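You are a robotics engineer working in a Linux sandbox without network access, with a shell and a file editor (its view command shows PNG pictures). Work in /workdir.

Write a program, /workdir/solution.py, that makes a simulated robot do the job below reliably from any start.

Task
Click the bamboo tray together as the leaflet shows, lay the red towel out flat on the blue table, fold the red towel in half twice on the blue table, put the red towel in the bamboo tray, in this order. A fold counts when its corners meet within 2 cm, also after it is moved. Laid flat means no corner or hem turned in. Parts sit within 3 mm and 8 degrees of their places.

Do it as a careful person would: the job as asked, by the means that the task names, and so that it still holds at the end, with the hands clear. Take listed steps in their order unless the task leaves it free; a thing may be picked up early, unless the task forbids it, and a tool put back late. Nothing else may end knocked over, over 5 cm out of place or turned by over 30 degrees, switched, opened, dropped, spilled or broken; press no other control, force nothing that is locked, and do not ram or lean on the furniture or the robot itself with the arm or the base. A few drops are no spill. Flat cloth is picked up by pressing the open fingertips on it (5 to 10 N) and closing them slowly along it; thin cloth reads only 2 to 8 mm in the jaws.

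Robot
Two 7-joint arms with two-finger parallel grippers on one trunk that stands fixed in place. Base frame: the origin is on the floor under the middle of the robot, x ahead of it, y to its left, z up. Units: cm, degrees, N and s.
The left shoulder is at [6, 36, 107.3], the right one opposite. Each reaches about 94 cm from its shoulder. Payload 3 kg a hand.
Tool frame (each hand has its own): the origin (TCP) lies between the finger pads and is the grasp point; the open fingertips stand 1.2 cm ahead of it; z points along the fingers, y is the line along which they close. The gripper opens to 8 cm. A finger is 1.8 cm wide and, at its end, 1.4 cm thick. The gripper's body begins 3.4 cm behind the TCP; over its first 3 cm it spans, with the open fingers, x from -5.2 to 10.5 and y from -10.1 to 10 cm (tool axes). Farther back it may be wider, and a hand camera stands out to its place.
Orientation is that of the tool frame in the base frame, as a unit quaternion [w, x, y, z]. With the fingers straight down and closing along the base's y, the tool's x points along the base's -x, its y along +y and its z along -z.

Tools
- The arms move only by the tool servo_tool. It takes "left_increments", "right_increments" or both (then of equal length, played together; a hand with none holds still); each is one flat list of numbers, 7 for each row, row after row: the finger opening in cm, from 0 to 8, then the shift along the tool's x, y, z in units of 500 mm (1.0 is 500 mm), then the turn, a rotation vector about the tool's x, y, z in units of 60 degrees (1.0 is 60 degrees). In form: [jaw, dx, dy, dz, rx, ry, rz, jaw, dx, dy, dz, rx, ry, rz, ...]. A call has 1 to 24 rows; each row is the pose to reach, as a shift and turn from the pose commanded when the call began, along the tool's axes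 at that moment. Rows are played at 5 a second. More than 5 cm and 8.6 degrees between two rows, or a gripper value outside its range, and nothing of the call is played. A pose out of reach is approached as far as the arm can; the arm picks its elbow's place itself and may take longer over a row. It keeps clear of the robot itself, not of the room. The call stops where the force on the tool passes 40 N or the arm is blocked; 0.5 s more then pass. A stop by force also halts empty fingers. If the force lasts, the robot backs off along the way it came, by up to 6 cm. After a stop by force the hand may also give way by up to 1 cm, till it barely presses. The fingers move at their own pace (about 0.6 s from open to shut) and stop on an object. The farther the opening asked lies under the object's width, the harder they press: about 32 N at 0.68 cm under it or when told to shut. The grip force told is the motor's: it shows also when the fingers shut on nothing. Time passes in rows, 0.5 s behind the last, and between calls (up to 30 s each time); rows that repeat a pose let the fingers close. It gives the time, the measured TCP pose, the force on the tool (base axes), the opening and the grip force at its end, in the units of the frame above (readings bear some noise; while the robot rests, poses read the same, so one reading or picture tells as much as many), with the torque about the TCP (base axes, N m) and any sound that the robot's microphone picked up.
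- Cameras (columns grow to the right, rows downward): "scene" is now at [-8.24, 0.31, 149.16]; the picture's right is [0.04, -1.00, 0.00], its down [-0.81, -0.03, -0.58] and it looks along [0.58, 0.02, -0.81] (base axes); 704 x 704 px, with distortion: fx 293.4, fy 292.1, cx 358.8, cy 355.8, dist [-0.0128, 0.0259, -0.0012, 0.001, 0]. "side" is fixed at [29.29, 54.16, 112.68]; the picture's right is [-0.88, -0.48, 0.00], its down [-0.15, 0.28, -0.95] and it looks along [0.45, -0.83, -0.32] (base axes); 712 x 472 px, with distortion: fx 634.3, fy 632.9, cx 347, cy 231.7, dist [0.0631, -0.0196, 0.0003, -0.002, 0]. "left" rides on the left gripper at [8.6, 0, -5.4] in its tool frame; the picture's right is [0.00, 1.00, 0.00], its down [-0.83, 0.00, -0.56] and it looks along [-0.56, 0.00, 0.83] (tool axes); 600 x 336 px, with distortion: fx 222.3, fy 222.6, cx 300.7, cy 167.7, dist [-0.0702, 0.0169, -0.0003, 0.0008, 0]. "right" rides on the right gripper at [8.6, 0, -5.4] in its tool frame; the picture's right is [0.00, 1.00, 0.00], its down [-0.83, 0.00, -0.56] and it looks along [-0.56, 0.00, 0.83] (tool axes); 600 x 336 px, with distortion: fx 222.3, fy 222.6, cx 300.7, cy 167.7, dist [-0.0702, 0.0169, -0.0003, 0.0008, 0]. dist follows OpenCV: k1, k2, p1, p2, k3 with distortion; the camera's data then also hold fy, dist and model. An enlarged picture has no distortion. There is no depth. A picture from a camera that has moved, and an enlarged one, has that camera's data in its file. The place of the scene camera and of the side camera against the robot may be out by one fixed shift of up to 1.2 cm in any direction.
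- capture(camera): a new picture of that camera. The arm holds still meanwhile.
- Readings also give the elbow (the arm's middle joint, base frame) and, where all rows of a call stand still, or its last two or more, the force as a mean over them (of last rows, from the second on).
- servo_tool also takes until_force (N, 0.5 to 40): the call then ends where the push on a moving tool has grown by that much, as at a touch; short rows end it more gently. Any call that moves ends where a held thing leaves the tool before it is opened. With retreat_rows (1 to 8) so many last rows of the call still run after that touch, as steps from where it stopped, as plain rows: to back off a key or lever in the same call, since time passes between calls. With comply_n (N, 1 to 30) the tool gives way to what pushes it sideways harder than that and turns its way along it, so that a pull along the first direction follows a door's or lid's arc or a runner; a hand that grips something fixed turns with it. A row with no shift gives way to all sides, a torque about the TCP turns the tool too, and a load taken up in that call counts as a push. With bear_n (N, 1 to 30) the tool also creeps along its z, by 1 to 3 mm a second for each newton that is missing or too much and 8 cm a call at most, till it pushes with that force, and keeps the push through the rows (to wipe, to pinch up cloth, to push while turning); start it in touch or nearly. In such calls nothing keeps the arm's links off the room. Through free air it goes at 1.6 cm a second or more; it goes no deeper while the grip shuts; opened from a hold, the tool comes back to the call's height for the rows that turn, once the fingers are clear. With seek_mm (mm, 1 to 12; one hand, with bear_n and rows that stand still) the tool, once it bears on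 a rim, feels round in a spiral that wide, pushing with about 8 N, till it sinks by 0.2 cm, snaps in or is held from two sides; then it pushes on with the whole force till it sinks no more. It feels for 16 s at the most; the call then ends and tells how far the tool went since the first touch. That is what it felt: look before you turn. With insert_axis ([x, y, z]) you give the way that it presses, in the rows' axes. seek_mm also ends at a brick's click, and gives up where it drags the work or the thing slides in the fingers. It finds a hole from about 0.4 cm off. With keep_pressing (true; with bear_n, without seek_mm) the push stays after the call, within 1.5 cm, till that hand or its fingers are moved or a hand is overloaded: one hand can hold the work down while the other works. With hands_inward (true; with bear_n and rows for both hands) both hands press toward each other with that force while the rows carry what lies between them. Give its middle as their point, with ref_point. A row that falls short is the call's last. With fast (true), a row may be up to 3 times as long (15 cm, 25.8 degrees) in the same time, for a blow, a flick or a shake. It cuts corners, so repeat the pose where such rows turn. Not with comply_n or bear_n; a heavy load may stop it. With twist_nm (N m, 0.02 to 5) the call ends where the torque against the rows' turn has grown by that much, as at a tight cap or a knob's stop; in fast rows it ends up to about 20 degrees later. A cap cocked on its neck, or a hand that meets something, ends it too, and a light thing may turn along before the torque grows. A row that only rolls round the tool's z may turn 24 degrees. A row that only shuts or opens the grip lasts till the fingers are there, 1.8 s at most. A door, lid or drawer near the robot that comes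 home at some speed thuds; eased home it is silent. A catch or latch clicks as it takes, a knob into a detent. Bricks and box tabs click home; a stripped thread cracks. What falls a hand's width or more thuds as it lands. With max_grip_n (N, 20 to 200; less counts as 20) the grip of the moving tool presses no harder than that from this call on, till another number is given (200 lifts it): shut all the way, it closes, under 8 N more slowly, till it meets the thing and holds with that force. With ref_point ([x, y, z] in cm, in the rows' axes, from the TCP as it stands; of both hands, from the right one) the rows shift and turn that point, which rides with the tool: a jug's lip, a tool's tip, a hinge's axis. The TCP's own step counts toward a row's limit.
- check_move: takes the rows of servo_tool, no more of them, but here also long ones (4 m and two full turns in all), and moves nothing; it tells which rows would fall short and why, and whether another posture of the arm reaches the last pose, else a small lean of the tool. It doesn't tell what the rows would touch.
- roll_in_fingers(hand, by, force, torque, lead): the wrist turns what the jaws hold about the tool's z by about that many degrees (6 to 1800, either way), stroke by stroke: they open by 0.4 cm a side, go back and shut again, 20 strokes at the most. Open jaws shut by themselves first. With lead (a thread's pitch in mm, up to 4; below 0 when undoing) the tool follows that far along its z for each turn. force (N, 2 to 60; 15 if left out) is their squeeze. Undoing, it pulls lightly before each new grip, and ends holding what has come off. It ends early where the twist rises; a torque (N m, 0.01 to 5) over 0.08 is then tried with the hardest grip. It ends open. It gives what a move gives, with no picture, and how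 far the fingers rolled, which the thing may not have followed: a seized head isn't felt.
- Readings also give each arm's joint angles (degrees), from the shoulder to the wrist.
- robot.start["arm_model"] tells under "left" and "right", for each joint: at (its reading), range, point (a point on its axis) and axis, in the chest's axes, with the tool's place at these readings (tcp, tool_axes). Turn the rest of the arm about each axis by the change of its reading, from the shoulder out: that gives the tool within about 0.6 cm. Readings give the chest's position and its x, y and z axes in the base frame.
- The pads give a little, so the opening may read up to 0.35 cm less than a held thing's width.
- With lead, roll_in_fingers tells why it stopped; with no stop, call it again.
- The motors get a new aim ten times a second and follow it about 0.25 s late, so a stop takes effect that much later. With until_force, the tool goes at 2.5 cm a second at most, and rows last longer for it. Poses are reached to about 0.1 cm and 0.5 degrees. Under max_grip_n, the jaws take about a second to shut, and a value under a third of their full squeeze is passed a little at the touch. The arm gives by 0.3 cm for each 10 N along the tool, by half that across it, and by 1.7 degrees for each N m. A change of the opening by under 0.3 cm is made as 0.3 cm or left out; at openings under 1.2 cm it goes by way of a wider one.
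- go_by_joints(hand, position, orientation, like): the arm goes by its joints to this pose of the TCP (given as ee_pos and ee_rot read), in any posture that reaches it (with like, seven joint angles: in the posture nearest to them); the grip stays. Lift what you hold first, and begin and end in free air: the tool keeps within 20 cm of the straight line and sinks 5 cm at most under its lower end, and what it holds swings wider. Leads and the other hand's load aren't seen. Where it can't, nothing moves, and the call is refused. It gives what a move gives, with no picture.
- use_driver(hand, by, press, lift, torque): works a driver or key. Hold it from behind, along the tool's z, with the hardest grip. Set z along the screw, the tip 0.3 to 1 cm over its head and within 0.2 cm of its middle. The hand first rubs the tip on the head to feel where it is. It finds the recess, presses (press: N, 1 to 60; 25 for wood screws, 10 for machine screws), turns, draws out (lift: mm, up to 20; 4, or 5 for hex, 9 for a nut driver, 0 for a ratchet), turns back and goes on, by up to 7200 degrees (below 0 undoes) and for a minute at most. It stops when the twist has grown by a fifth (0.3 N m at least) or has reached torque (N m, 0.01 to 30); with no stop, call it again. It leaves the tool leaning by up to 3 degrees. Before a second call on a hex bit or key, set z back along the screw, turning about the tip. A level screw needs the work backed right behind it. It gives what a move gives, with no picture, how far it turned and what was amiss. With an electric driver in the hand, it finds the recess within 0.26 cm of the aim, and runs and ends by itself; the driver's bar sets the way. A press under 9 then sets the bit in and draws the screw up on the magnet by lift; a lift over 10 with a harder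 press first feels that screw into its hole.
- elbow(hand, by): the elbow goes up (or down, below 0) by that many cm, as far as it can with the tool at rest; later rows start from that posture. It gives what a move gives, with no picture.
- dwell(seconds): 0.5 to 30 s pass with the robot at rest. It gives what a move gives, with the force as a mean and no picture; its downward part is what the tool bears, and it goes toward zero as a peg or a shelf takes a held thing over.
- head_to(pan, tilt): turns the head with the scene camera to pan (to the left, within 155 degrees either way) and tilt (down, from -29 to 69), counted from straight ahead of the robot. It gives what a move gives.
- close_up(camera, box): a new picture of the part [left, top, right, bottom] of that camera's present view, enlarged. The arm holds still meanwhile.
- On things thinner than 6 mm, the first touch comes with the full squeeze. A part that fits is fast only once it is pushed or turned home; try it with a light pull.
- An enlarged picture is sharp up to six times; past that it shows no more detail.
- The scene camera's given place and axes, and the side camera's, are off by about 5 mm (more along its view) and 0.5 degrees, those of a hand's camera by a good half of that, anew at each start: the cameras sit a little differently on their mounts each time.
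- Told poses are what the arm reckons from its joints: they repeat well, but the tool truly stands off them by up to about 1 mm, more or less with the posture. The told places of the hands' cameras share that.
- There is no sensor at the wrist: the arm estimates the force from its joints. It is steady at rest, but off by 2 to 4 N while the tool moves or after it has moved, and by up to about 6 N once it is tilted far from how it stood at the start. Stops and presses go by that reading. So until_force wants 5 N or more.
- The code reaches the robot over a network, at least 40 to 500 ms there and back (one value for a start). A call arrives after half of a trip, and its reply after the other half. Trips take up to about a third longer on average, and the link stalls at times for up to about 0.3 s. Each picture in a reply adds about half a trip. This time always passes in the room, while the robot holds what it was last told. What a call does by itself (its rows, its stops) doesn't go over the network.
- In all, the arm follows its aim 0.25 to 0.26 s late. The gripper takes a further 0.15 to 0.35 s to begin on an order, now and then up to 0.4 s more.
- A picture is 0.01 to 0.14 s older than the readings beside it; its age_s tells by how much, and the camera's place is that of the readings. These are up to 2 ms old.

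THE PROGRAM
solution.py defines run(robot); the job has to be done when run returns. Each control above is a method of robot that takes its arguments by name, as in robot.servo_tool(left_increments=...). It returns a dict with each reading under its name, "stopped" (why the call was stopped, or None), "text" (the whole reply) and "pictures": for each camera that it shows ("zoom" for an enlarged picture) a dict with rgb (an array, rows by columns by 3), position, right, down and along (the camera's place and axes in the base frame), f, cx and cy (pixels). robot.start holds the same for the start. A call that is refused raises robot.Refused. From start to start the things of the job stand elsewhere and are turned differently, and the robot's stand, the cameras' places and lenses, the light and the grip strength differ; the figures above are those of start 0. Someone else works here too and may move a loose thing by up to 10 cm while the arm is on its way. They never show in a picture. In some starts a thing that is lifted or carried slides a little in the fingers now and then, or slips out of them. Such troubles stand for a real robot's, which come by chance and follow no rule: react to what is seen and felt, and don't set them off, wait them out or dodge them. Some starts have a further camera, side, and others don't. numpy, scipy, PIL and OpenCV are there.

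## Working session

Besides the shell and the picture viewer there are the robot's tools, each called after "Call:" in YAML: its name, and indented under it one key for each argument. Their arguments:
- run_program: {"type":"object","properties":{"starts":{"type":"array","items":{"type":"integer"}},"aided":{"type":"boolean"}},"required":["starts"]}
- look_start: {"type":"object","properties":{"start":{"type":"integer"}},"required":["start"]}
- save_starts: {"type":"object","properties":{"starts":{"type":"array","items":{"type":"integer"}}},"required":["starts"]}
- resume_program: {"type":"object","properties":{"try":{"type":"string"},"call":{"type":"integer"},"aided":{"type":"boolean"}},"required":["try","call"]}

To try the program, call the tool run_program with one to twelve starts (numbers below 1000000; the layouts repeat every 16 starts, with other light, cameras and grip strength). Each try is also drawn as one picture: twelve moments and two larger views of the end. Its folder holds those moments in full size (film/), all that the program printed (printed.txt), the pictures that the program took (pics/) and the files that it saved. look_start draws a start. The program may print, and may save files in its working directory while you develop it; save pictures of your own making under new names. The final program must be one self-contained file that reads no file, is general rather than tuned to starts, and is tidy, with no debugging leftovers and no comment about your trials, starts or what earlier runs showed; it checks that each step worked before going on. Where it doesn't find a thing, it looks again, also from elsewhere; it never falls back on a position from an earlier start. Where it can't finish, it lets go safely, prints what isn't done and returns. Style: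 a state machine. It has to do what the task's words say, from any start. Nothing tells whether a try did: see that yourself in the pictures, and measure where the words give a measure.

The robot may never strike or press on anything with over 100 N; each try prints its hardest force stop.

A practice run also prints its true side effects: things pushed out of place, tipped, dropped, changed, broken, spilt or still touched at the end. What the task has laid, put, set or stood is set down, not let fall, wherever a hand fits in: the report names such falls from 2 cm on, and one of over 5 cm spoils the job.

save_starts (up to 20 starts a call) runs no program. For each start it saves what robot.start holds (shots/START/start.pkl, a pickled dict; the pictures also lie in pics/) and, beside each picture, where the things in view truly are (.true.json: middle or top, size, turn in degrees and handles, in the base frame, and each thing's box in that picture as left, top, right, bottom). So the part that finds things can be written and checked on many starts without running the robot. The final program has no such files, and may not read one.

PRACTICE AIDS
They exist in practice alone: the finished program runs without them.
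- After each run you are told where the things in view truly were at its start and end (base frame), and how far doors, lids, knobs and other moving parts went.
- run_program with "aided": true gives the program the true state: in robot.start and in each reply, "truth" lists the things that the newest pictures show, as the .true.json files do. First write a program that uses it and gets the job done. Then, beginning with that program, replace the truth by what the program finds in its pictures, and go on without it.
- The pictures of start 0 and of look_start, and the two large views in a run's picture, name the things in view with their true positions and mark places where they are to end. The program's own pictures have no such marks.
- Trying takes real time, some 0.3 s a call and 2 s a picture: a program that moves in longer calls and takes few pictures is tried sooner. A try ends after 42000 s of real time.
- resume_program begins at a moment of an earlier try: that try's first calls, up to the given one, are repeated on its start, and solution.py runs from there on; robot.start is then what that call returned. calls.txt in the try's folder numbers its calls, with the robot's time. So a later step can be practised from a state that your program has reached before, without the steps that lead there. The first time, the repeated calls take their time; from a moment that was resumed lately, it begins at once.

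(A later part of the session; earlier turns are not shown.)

```bash
cd /workdir/runs; for s in 279 280 282 283 285; do echo == $s; awk '/CLOTH begins/{f=1} f' 030_start$s/log.txt | grep -E "TROUBLE|  ! |== (fold|drag|smooth|draw|stow)|  hold |  lay |  pinch|  towel|stretched|gave|CAPPED|slack" | grep -v "! joints" | sed -E "s/array//g; s/hand out of reach, approached as far as the arm can/OOR/" | cut -c1-180 | head -36; done | sed -n '16,200p'
```

```text
 371.8   slack [ 2.39  1.15  0.12  0.61 -0.61 -0.35] 1
 371.8 == smooth 4
 383.5   towel 45 0.99 [47.5  34.01 49.02 35.  ] [0.88 1.   2.56 3.  ] 0.35
 383.5   slack [ 1.65  1.14  0.11  0.37 -0.61 -0.36] 2
 383.5 == smooth 4
 395.6   towel 46 0.99 [47.5  34.01 49.02 35.  ] [1.25 2.   2.5  3.12] 0.35
 395.6   slack [ 1.64  1.14  0.11  0.12 -0.61 -0.35] 3
 395.6 == smooth 4
 407.9   towel 47 0.99 [47.5  34.01 49.02 35.  ] [0.56 1.81 2.56 3.12] 0.35
 407.9   slack [ 1.64  1.14  0.11  0.12 -0.61 -0.36] 4
 407.9   hold Hold([55.73 34.65 75.01] way 1 span 29.0 (0, 180) lean [  0.   0. -20.  -0.]) trailing 3
 424.2   pinch [('left', ([70.33, 34.81, 74.15]), 0.31), ('right', ([41.78, 34.69, 74.46]), 0.31)]
 431.8   stretched 29.08 0.23 0.26
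 431.8   lay Hold([54.13 29.5  75.  ] way 0 span 28.6 (0, 180) lean [ -0.   0.   0. -21.])
 434.7      ! {} ['left OOR: row 9 (row 9: joint 1 at its end (1 is at the should'] [('left', ([ 7.32, 13.76])), ('right', ([5.88, 6.81]))] [('left', [67.85, -12.49, 124.47], [164,
 434.7 TROUBLE the hands do not get through with the towel
 436.4      ! {} ['left OOR: row 1 (row 1: joint 1 at its end (1 is at the should'] [('left', ([35.48, 46.84])), ('right', ([36.28, 55.01]))] [('left', [67.84, -12.44, 124.47], [16
 465.1   towel 51 0.50 [22.32 34.4  24.38 33.91] [6.06 7.12 4.88 1.44] 0.93
 465.1   hold Hold([67.85  2.76 74.85] way 96 span 18.4 (0, 180) lean [ -1.  10.   1. -10.]) trailing None
 481.9   pinch [('left', ([67.01, 11.51, 74.41]), 0.34), ('right', ([68.99, -6.06, 74.43]), 0.34)]
 487.5      ! {} [] [('right', ([0.86, 0.41]))] [('left', [53.31, 11.96, 124.64], [117, -36, -68, 100, -30, 90, -33]), ('right', [55.21, -5.87, 124.35], [40, 4, -9, 89, 1, 88, -65]
 487.5 TROUBLE the hands do not get through with the towel
== 280
 350.0   towel 42 0.38 [32.7   9.39 30.54 34.86] [0.31 4.06 7.62 3.94] 5.42
 358.2   hold Hold([54.1  -4.69 74.7 ] way 20 span 29.0 (0, 180) lean [ 0.  0. -0. -0.]) trailing None
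 374.1   pinch [('left', ([67.84,  0.11, 74.21]), 0.29), ('right', ([40.6 , -9.64, 74.26]), 0.21)]
 382.9   stretched 35.06 0.27 0.21
 382.9   lay Hold([52.38 34.5  75.  ] way 0 span 34.6 (0, 180) lean [ -0.   0.   0. -21.])
 403.4   towel 47 0.71 [28.64 27.39 48.31 35.26] [3.31 1.56 1.19 1.19] 3.22
 403.4   hold Hold([44.61  6.33 75.01] way 135 span 16.7 (0, 180) lean [-14.  14.   7.  -7.]) trailing 1
 412.2 TROUBLE the fingers do not get down to the towel
 421.5   towel 49 0.71 [28.64 27.39 48.31 35.26] [3.44 1.88 1.25 1.06] 3.22
 421.5   hold Hold([44.61  6.33 75.01] way 135 span 16.7 (0, 180) lean [-14.  14.   7.  -7.]) trailing 1
 431.7 TROUBLE the fingers do not get down to the towel
 441.6   towel 51 0.71 [28.64 27.39 48.31 35.26] [3.44 1.62 1.31 1.19] 3.22
 441.6   hold Hold([53.95 35.4  75.01] way 2 span 29.3 (0, 180) lean [  0.   0. -20.  -1.]) trailing 1
 461.2   pinch [('left', ([68.67, 35.82, 74.17]), 0.29), ('right', ([39.78, 35.14, 74.54]), 0.36)]
 469.8   stretched 31.71 0.29 0.36
 469.8   lay Hold([54.18 34.5  75.  ] way 0 span 31.2 (0, 180) lean [ -0.   0.   0. -21.])
 490.3   towel 55 0.61 [27.67 26.21 45.24 35.77] [ 1.12  1.31  2.   16.06] 1.32
 490.3   hold Hold([43.82  9.2  75.01] way 133 span 15.1 (0, 180) lean [-14.  15.   7.  -7.]) trailing 1
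 501.8   pinch [('left', ([39.01, 14.92, 75.19]), 0.0), ('right', ([48.87,  3.74, 74.36]), 0.0)]
 514.2   pinch [('left', ([40.13, 15.75, 74.49]), 0.22), ('right', ([48.7 ,  5.64, 74.34]), 0.27)]
 521.5   stretched 14.98 0.22 0.27
 521.5   lay Hold([54.18 29.5  75.  ] way 0 span 14.5 (0, 180) lean [ -0.   0.   0. -21.])
 536.7      ! {} ['right OOR: row 1 (row 1: joint 1, 2 at its end (1 is at the sh'] [('left', ([13.97,  0.2 ])), ('right', ([15.4 ,  9.15]))] [('left', [61.44, 21.17, 87.42], [-55,
 536.7 TROUBLE the hands do not get through with the towel
 538.4      ! {} ['right OOR: row 1 (row 1: joint 1, 2 at its end (1 is at the sh'] [('left', ([10.84,  0.26])), ('right', ([10.22, 30.13]))] [('left', [61.4, 21.22, 90.06], [-56, 
 560.7   towel 59 0.39 [23.29 18.61 28.26 30.91] [ 2.5   0.62 12.44  8.69] 3.84
 568.8   hold Hold([58.45 17.01 75.01] way 15 span 29.1 (0, 180) lean [ 10.   3. -19.  -5.]) trailing None
 584.2   pinch [('left', ([72.35, 20.8 , 74.13]), 0.0), ('right', ([44.83, 13.4 , 74.44]), 0.0)]
 597.3   pinch [('left', ([71.12, 19.66, 74.15]), 0.0), ('right', ([46.47, 12.97, 74.45]), 0.31)]
 604.5   pinch [('left', ([69.97, 18.53, 74.13]), 0.0)]
 607.8 TROUBLE the towel does not come up in the fingers
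 622.3   towel 62 0.39 [23.49 18.61 28.53 29.89] [ 2.12  0.5  12.56 11.62] 3.10
 630.3   hold Hold([49.31  4.86 74.85] way 119 span 20.9 (0, 180) lean [-5.  9.  5. -9.]) trailing None
 645.3   pinch [('left', ([44.36, 13.89, 74.21]), 0.0), ('right', ([54.46, -4.06, 74.28]), 0.3)]
 657.7   pinch [('left', ([45.96, 13.52, 74.32]), 0.18)]
 669.9   stretched 36.32 0.18 0.27
== 282
 418.1   towel 48 0.24 [19.54 20.65 16.87 15.76] [ 6.12  2.38 13.88 13.75] 0.69
 424.6   hold Hold([57.    9.99 75.01] way 86 span 16.8 (0, 180) lean [  1.  10.  -2. -20.]) trailing None
 441.6   pinch [('left', ([57.78, 18.24, 74.36]), 0.53), ('right', ([56.59,  1.89, 74.67]), 0.55)]
 453.8      ! {'until_force': 5} ['stopped in row 7 (left hand): the held thing left the tool; the commanded pose is now the measured one'] [] 
 453.8   gave [0.0, 0.35]
 455.4   stretched 36.46 0.00 0.35
 457.9   stretched 35.88 0.00 0.35
 457.9   lay Hold([46.95 13.53 74.7 ] way 90 span 35.4 (0, 180) lean [ 0.  0. -0. -0.])
 474.5   towel 53 0.32 [30.66 11.49 19.1  34.47] [ 5.12  2.   11.94  5.31] 1.29
 481.2   hold Hold([70.65 -3.5  74.85] way 90 span 23.5 (0, 180) lean [  0.   0.  -0. -10.]) trailing None
 498.1   pinch [('left', ([70.82,  8.16, 74.42]), 0.6), ('right', ([ 70.66, -15.14,  74.23]), 0.47)]
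 505.8   stretched 28.03 0.33 0.25
 505.8   lay Hold([57.35 -5.5  75.01] way 0 span 27.5 (0, 180) lean [-20.  -0. -20.   0.])
 536.2   towel 58 0.48 [22.36 26.2  37.48 19.7 ] [17.31 20.81 10.38  3.19] 0.56
 536.2   hold Hold([48.63 17.65 75.01] way 54 span 13.7 (0, 180) lean [ 12.  16. -12. -16.]) trailing 3
 553.4   pinch [('left', ([52.5 , 22.97, 74.5 ]), 0.35), ('right', ([45.02, 12.48, 74.53]), 0.28)]
 559.8   stretched 13.83 0.25 0.25
 559.8   lay Hold([59.15 29.5  75.  ] way 0 span 13.3 (0, 180) lean [ -0.   0.   0. -21.])
 563.2      ! {} ['left OOR: row 10 (row 10: joint 1 at its end (1 is at the shou'] [('left', ([ 6.13, 14.62])), ('right', ([2.81, 8.76]))] [('left', [65.0, -13.71, 124.64], [164, 
 563.2 TROUBLE the hands do not get through with the towel
 564.9      ! {} ['left OOR: row 1 (row 1: joint 1 at its end (1 is at the should'] [('left', ([36.11, 44.  ])), ('right', ([36.96, 52.74]))] [('left', [65.01, -13.66, 124.67], [16
 593.2   towel 62 0.35 [23.06 23.82 25.81 24.71] [0.88 4.31 2.12 2.5 ] 4.58
 601.4   hold Hold([65.79  1.96 74.85] way 95 span 20.9 (0, 180) lean [ -1.  10.   1. -10.]) trailing None
 618.5   pinch [('left', ([64.96, 12.24, 74.5 ]), 0.6), ('right', ([66.95, -8.27, 74.4 ]), 0.45)]
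 629.0   stretched 33.68 0.38 0.20
 629.0   lay Hold([57.35 -5.5  75.01] way 0 span 33.2 (0, 180) lean [-20.  -0. -20.   0.])
 642.0      ! {} ['left OOR: row 1 (row 1: joint 1, 2 at its end (1 is at the sho'] [('left', ([7.88, 5.23])), ('right', ([ 5.59, 10.1 ]))] [('left', [73.35, -1.73, 83.05], [164, -
 642.0 TROUBLE the hands do not get through with the towel
 653.5   towel 67 0.80 [31.85 36.07 34.16 43.96] [7.19 4.38 4.12 4.81] 1.09
 653.5   hold Hold([76.02 11.68 75.01] way 81 span 28.2 (0, 180) lean [  0.   0.  -3. -20.]) trailing None
 672.9   pinch [('left', ([78.33, 25.52, 74.22]), 0.45), ('right', ([74.04, -1.95, 74.65]), 0.78)]
 679.5   stretched 29.25 0.42 0.40
right hand would fall short: row 6, 7 (row 6: the arm is stretched; short by 3.4 cm and 4.0 degrees; another posture of the arm reaches the last pose)
 679.5   lay Hold([59.15 -8.   75.01] way 0 span 28.8 (0, 180) lean [-20.  -0. -20.   0.])
 692.9      ! {} ['left OOR: row 3 (row 3: joint 1 at its end (1 is at the should'] [('left', ([10.58,  5.85])), ('right', ([ 9.44, 17.98]))] [('left', [73.23, -2.25, 85.01], [164,
 692.9 TROUBLE the hands do not get through with the towel
== 283
 269.6   towel 34 0.24 [19.58 18.   14.39 21.29] [ 5.81  2.88 15.62  6.06] 0.85
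 276.2   hold Hold([57.19 20.01 75.01] way 86 span 16.8 (0, 180) lean [  1.  10.  -1. -20.]) trailing None
 293.1   pinch [('left', ([57.94, 28.19, 74.4 ]), 0.41), ('right', ([56.78, 11.98, 74.7 ]), 0.68)]
 304.0   stretched 30.10 0.41 0.68
 304.0   lay Hold([57.17 34.5  75.  ] way 0 span 29.6 (0, 180) lean [ -0.   0.   0. -21.])
 324.0   towel 39 0.67 [36.45 34.64 27.41 34.9 ] [ 4.31  2.69  3.19 11.44] 2.97
 324.0   hold Hold([64.27  9.38 75.01] way 20 span 28.6 (0, 180) lean [ -9.  -3. -19.  -7.]) trailing 1
 341.6   pinch [('left', ([78.03, 14.3 , 74.37]), 0.65), ('right', ([51.32,  4.56, 74.52]), 0.24)]
 343.1      ! {} ['stopped in row 4 (left hand): the held thing left the tool; the commanded pose is now the measured one'] [('left', ([41.39, 29.71])), ('right', ([40.97, 42.22]))
 343.1   gave [0.0, 0.24]
 347.2   stretched 28.35 0.00 0.24
 347.2   lay Hold([58.97 -5.5  75.01] way 0 span 27.8 (0, 180) lean [-20.  -0. -20.   0.])
 373.7 TROUBLE the towel is not in sight
 378.0 TROUBLE the towel is not in sight
 382.9 TROUBLE the towel is not in sight
 387.7 TROUBLE the towel is not in sight
 392.6 TROUBLE the towel is not in sight
 397.7 TROUBLE the towel is not in sight
 402.5 TROUBLE the towel is not in sight
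 407.4 TROUBLE the towel is not in sight
 412.2 TROUBLE the towel is not in sight
== 285
 292.9   towel 36 0.24 [19.58 20.6  17.02 15.77] [ 6.31  1.06 12.25 14.88] 0.78
 299.4   hold Hold([56.91 25.61 75.01] way 86 span 16.6 (0, 180) lean [  1.  10.  -2. -20.]) trailing None
 315.0   pinch [('left', ([57.71, 33.69, 74.35]), 0.38), ('right', ([56.56, 17.89, 74.6 ]), 0.34)]
 319.9      ! {} [] [('right', ([0.91, 1.01]))] [('left', [59.58, 11.14, 124.68], [44, 7, -21, 84, 3, 89, -71]), ('right', [58.74, -4.76, 124.35], [14, 11, 18, 80, 0, 89, -54])]
 319.9 TROUBLE the hands do not get through with the towel
 339.9   towel 40 0.22 [17.51 13.46 22.51 16.76] [14.38 13.62 10.38 10.25] 1.41
 347.8   hold Hold([66.73 11.99 74.85] way 78 span 20.2 (0, 180) lean [  2.  10.  -2. -10.]) trailing None
 365.3   pinch [('left', ([68.84, 21.67, 74.36]), 0.5), ('right', ([64.88,  2.37, 74.41]), 0.26)]
 377.3   stretched 36.24 0.19 0.24
 381.4   stretched 37.28 0.19 0.24
 381.4   lay Hold([46.86 13.46 74.7 ] way 90 span 36.8 (0, 180) lean [ 0.  0. -0. -0.])
 399.5   towel 45 0.62 [35.03 25.45 32.76 36.45] [0.5  1.5  7.75 5.31] 1.19
 399.5   hold Hold([47.71 11.15 74.7 ] way 92 span 29.0 (0, 180) lean [-0.  0.  0. -0.]) trailing None
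 416.9   pinch [('left', ([47.13, 25.69, 74.33]), 0.38), ('right', ([48.44, -3.26, 74.26]), 0.77)]
 424.4   stretched 32.79 0.38 0.24
 424.4   lay Hold([59.06 34.5  75.  ] way 0 span 32.3 (0, 180) lean [ -0.   0.   0. -21.])
 445.3   towel 49 0.71 [30.21 31.06 42.52 38.04] [ 8.88  8.75  1.38 13.69] 2.56
 445.3   hold Hold([52.91  7.98 74.85] way 153 span 20.9 (0, 180) lean [-9.  5.  9. -5.]) trailing 1
 462.8   pinch [('left', ([43.88, 12.64, 74.35]), 0.19), ('right', ([62.13,  3.4 , 74.23]), 0.29)]
 469.0   stretched 21.33 0.19 0.29
 469.0   lay Hold([59.06 29.5  75.  ] way 0 span 20.8 (0, 180) lean [ -0.   0.   0. -21.])
 484.6      ! {} ['right OOR: row 1 (row 1: joint 1, 2 at its end (1 is at the sh'] [('left', ([14.09,  0.26])), ('right', ([15.64,  8.8 ]))] [('left', [69.48, 20.98, 87.42], [6, 3
 484.6 TROUBLE the hands do not get through with the towel
 488.2      ! {} ['right OOR: row 1 (row 1: joint 1, 2 at its end (1 is at the sh'] [('left', ([7.06, 0.38])), ('right', ([ 6.46, 29.91]))] [('left', [69.45, 21.1, 90.17], [-46, 72
 495.9      ! {'fast': True} ['the right forearm leant on something, up to 117 N', 'stopped in row 9 (right hand): the arm was blocked; the commanded pose is now the measured one']
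 495.9 TROUBLE a hand was stopped on its way: stopped in row 9 (right hand): the arm was blocked; the commanded pose is now the measured one
 497.4      ! {} ['the right forearm leant on something, up to 45 N', 'hardest press of base, trunk or arm so far: 34 N', 'stopped in row 2 (right hand): the arm was blocked; the c
 498.4      ! {'fast': True} ['the right forearm leant on something, up to 38 N', 'hardest press of base, trunk or arm so far: 34 N', 'stopped in row 3 (right hand): the arm was bl
 498.4 TROUBLE a hand was stopped on its way: stopped in row 3 (right hand): the arm was blocked (forearm on something outside); the commanded pose is now the measured one
 499.9      ! {} ['the right forearm leant on something, up to 42 N', 'hardest press of base, trunk or arm so far: 40 N', 'stopped in row 2 (right hand): the arm was blocked; the c
 500.9      ! {'fast': True} ['the right forearm leant on something, up to 40 N', 'hardest press of base, trunk or arm so far: 40 N', 'stopped in row 3 (right hand): the arm was bl
 500.9 TROUBLE a hand was stopped on its way: stopped in row 3 (right hand): the arm was blocked (forearm on something outside); the commanded pose is now the measured one
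 501.9      ! {} ['the right forearm leant on something, up to 39 N', 'hardest press of base, trunk or arm so far: 40 N', 'stopped in row 2 (right hand): the arm was blocked (forea
 503.0      ! {'fast': True} ['the right forearm leant on something, up to 53 N', 'hardest press of base, trunk or arm so far: 40 N', 'stopped in row 3 (right hand): the arm was bl
 503.0 TROUBLE a hand was stopped on its way: stopped in row 3 (right hand): the arm was blocked (forearm on something outside); the commanded pose is now the measured one
 503.9      ! {} ['the right forearm leant on something, up to 35 N', 'hardest press of base, trunk or arm so far: 40 N', 'stopped in row 2 (right hand): the arm was blocked; the c
```

```bash
cd /workdir/runs; grep -h "by force\|force on the tool\|blocked" 030_start*/log.txt | cut -c1-260 | head -30; grep -n "by force\|force\b.*N" 030_start276/log.txt | cut -c1-300 | head; cat ../dev/show.py | head -30
```

```text
 321.4      ! {} ['heard: snap', 'stopped in row 7 (right hand): the force on the tool passed its limit at 42 N (the readings are from after the'] [('right', array([1.5 , 0.23]))] [('right', [75.61, -51.03, 79.45], [-14, 50, 2, 86, -4, 44, -86])]
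 495.9      ! {'fast': True} ['the right forearm leant on something, up to 117 N', 'stopped in row 9 (right hand): the arm was blocked; the commanded pose is now the measured one'] [('left', array([14.3, 61.5])), ('right', array([22.1, 16.2]))] [('left', [45.4
 495.9 TROUBLE a hand was stopped on its way: stopped in row 9 (right hand): the arm was blocked; the commanded pose is now the measured one
 497.4      ! {} ['the right forearm leant on something, up to 45 N', 'hardest press of base, trunk or arm so far: 34 N', 'stopped in row 2 (right hand): the arm was blocked; the commanded pose is now the measured one'] [('left', array([7.68, 0.26])), ('right'
 498.4      ! {'fast': True} ['the right forearm leant on something, up to 38 N', 'hardest press of base, trunk or arm so far: 34 N', 'stopped in row 3 (right hand): the arm was blocked (forearm on something outside); the commanded pose is now t'] [('left', ar
 498.4 TROUBLE a hand was stopped on its way: stopped in row 3 (right hand): the arm was blocked (forearm on something outside); the commanded pose is now the measured one
 499.9      ! {} ['the right forearm leant on something, up to 42 N', 'hardest press of base, trunk or arm so far: 40 N', 'stopped in row 2 (right hand): the arm was blocked; the commanded pose is now the measured one'] [('left', array([7.88, 0.68])), ('right'
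 500.9      ! {'fast': True} ['the right forearm leant on something, up to 40 N', 'hardest press of base, trunk or arm so far: 40 N', 'stopped in row 3 (right hand): the arm was blocked (forearm on something outside); the commanded pose is now t'] [('left', ar
 500.9 TROUBLE a hand was stopped on its way: stopped in row 3 (right hand): the arm was blocked (forearm on something outside); the commanded pose is now the measured one
 501.9      ! {} ['the right forearm leant on something, up to 39 N', 'hardest press of base, trunk or arm so far: 40 N', 'stopped in row 2 (right hand): the arm was blocked (forearm on something outside); the commanded pose is now t'] [('left', array([7.25, 0
 503.0      ! {'fast': True} ['the right forearm leant on something, up to 53 N', 'hardest press of base, trunk or arm so far: 40 N', 'stopped in row 3 (right hand): the arm was blocked (forearm on something outside); the commanded pose is now t'] [('left', ar
 503.0 TROUBLE a hand was stopped on its way: stopped in row 3 (right hand): the arm was blocked (forearm on something outside); the commanded pose is now the measured one
 503.9      ! {} ['the right forearm leant on something, up to 35 N', 'hardest press of base, trunk or arm so far: 40 N', 'stopped in row 2 (right hand): the arm was blocked; the commanded pose is now the measured one'] [('left', array([7.9, 0. ])), ('right', 
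 507.1      ! {'fast': True} ['the right forearm leant on something, up to 112 N', 'hardest press of base, trunk or arm so far: 58 N', 'stopped in row 3 (right hand): the arm was blocked; the commanded pose is now the measured one'] [('left', array([13.88, 59.
 507.1 TROUBLE a hand was stopped on its way: stopped in row 3 (right hand): the arm was blocked; the commanded pose is now the measured one
 509.1      ! {} ['the right forearm leant on something, up to 55 N', 'hardest press of base, trunk or arm so far: 58 N', 'stopped in row 2 (right hand): the arm was blocked (forearm on something outside); the commanded pose is now t'] [('left', array([7.99, 0
 510.8      ! {'fast': True} ['the right forearm leant on something, up to 62 N', 'hardest press of base, trunk or arm so far: 58 N', 'stopped in row 2 (right hand): the arm was blocked (forearm on something outside); the commanded pose is now t'] [('left', ar
 510.8 TROUBLE a hand was stopped on its way: stopped in row 2 (right hand): the arm was blocked (forearm on something outside); the commanded pose is now the measured one
 513.1      ! {} ['the right forearm leant on something, up to 49 N', 'hardest press of base, trunk or arm so far: 58 N', 'stopped in row 1 (right hand): the arm was blocked (forearm on something outside); the commanded pose is now t'] [('left', array([7.99, 0
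 514.8      ! {'fast': True} ['the right forearm leant on something, up to 64 N', 'hardest press of base, trunk or arm so far: 58 N', 'stopped in row 2 (right hand): the arm was blocked (forearm on something outside); the commanded pose is now t'] [('left', ar
 514.8 TROUBLE a hand was stopped on its way: stopped in row 2 (right hand): the arm was blocked (forearm on something outside); the commanded pose is now the measured one
 516.1      ! {} ['the right forearm leant on something, up to 50 N', 'hardest press of base, trunk or arm so far: 58 N', 'stopped in row 2 (right hand): the arm was blocked (forearm on something outside); the commanded pose is now t'] [('left', array([7.88, 0
 518.2      ! {'fast': True} ['the right forearm leant on something, up to 77 N', 'hardest press of base, trunk or arm so far: 58 N', 'stopped in row 3 (right hand): the arm was blocked; the commanded pose is now the measured one'] [('left', array([13.75, 59.5
 518.2 TROUBLE a hand was stopped on its way: stopped in row 3 (right hand): the arm was blocked; the commanded pose is now the measured one
 521.1      ! {} ['the right forearm leant on something, up to 60 N', 'hardest press of base, trunk or arm so far: 58 N', 'stopped in row 2 (right hand): the arm was blocked; the commanded pose is now the measured one'] [('left', array([7.8, 0. ])), ('right', 
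 522.8      ! {'fast': True} ['the right forearm leant on something, up to 38 N', 'hardest press of base, trunk or arm so far: 58 N', 'stopped in row 3 (right hand): the arm was blocked; the commanded pose is now the measured one'] [('left', array([13.67, 59.0
"""show.py start|runfolder n1 n2 ... [-w width] [-c cols]"""
from lib import *
a=sys.argv[1:]; w=500;c=3
if '-w' in a: k=a.index('-w'); w=int(a[k+1]); del a[k:k+2]
if '-c' in a: k=a.index('-c'); c=int(a[k+1]); del a[k:k+2]
ims=[]
for x in a:
    if ':' in x:
        s,x=x.split(':'); R=records('/workdir/runs/'+s if '_' in s else lastrun(s)); tag=s
    for n in x.split(','):
        r=R[int(n)]; im=bright(cv2.imdecode(r['pic']['rgb'],1)[...,::-1],.7).copy(); cv2.putText(im,f'{tag}:{n} t={r["t"]:.0f}',(4,18),0,.6,(0,255,255),2); ims.append(im)
mont(ims,'/workdir/dev/m.png',c,w)
```

```bash
cd /workdir/dev; grep -E "seen|towel " ../runs/030_start279/log.txt | sed -n '3,14p' | cut -c1-220;  grep -E "seen|towel " ../runs/030_start276/log.txt | sed -n '3,18p' | cut -c1-220; python3 show.py 030_start279:39,43,47 030_start276:43,46,48 -w 620 -c 3
```

```text
 112.5   seen 20 rail 1.38 [ 56.58 -11.02  75.  ] True err [ 0.03  0.07 -0.1 ] yaw -0.2 tilt 94/94.0
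 112.5   seen 20 rail 1.21 [48.92  2.03 75.  ] True err [ 0.09  0.06 -0.19] yaw -0.0 tilt 94/94.0
 175.4   seen 26 rail 1.23 [48.92  2.03 75.  ] True err [ 0.09  0.06 -0.19] yaw -0.0 tilt 94/94.0
 255.1   towel 34 0.23 [19.54 20.37 17.06 15.76] [ 6.    1.88 12.94 13.44] 0.61
 255.1    seen [51.93 25.25 50.68  5.75 70.93  8.   67.68 24.75] true [49.6, 25.2, 76.2, 51.1, 5.4, 74.1, 70.0, 7.7, 74.5, 70.1, 21.8, 74.1] 80.20 0.23
 304.4   towel 39 0.70 [35.76 34.79 30.1  33.42] [8.75 2.31 2.75 6.06] 2.06
 304.4    seen [36.43 36.5  42.43  1.25 75.43 12.25 69.43 41.75] true [68.2, 40.3, 74.2, 35.6, 31.8, 74.1, 42.2, 0.8, 74.1, 75.5, 11.9, 74.1] 77.80 0.69
 358.1   towel 43 0.94 [46.5  34.53 44.26 35.01] [0.5  1.06 6.62 3.19] 0.57
 358.1    seen [38.18 37.25 37.68 -9.25 72.18 -7.75 73.18 36.5 ] true [73.1, 36.5, 74.1, 38.0, 37.4, 74.1, 37.7, -9.9, 74.1, 71.8, -8.5, 74.2] 76.10 0.94
 371.8   towel 44 0.98 [47.25 34.02 49.01 34.75] [1.06 0.94 2.31 4.81] 0.35
 371.8    seen [ 38.18  38.    37.93  -9.25  71.93 -10.5   72.93  38.5 ] true [73.2, 38.5, 74.1, 37.9, 38.0, 74.1, 37.9, -9.8, 74.1, 71.9, -10.9, 74.1] 75.60 0.98
 383.5   towel 45 0.99 [47.5  34.01 49.02 35.  ] [0.88 1.   2.56 3.  ] 0.35
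 135.7   seen 20 rail 1.52 [58.88 -9.46 75.  ] True err [-0.05  0.08  0.06] yaw -0.3 tilt 94/94.0
 135.7   seen 20 rail 1.37 [46.24  1.73 75.  ] True err [-0.15  0.07 -0.09] yaw 0.4 tilt 94/94.0
 204.5   seen 26 rail 1.37 [46.24  1.73 75.  ] True err [-0.14  0.07 -0.09] yaw 0.4 tilt 94/94.0
 299.4   towel 34 0.23 [19.79 20.4  16.82 15.77] [ 4.88  1.5  12.25 14.94] 0.80
 299.4    seen [51.77 30.5  50.52 10.75 70.77 13.25 67.52 29.75] true [49.6, 30.2, 76.2, 51.1, 10.4, 74.1, 70.0, 12.7, 74.5, 70.1, 26.8, 74.1] 80.20 0.23
 357.6   towel 39 0.71 [36.99 34.17 29.88 34.11] [5.94 2.44 3.38 6.  ] 2.51
 357.6    seen [35.77 37.5  41.77  1.   74.52 10.75 69.77 40.25] true [68.4, 34.9, 74.1, 41.6, 38.6, 74.5, 41.6, 0.7, 74.1, 75.1, 10.7, 74.1] 77.80 0.71
 422.1   towel 43 0.98 [48.51 34.25 47.77 34.76] [1.12 2.19 4.06 1.31] 0.52
 422.1    seen [ 37.77  36.    37.02 -12.5   71.27 -12.5   72.52  35.25] true [72.7, 35.1, 74.1, 37.8, 36.0, 74.1, 37.1, -12.9, 74.1, 70.8, -13.8, 74.1] 76.30 0.98
 438.8   towel 44 0.99 [48.5  34.25 48.76 35.  ] [0.06 1.69 1.31 1.69] 0.62
 438.8    seen [ 38.27  35.75  38.02 -12.75  72.27 -13.25  73.27  35.5 ] true [73.4, 35.6, 74.1, 38.3, 36.0, 74.1, 38.0, -13.0, 74.1, 72.4, -13.7, 74.1] 75.80 0.99
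 454.4   towel 45 0.98 [48.75 33.   48.52 34.5 ] [1.31 2.94 4.5  1.06] 0.44
 454.4    seen [ 38.77  35.75  39.02 -13.    72.02 -12.5   73.27  36.  ] true [73.5, 35.8, 74.1, 38.7, 35.8, 74.2, 38.9, -13.3, 74.1, 71.8, -13.6, 74.1] 75.50 0.99
 470.4   towel 46 0.99 [49.   33.75 49.01 34.5 ] [1.12 2.44 1.62 1.  ] 0.59
 470.4    seen [ 38.77  35.75  38.77 -13.25  72.52 -13.    73.27  36.  ] true [73.5, 35.8, 74.1, 38.7, 35.8, 74.2, 38.6, -13.4, 74.1, 72.7, -13.4, 74.1] 75.50 1.00
 498.1   towel 48 0.93 [44.75 34.75 44.5  34.5 ] [1.06 1.44 5.75 4.69] 0.59
```

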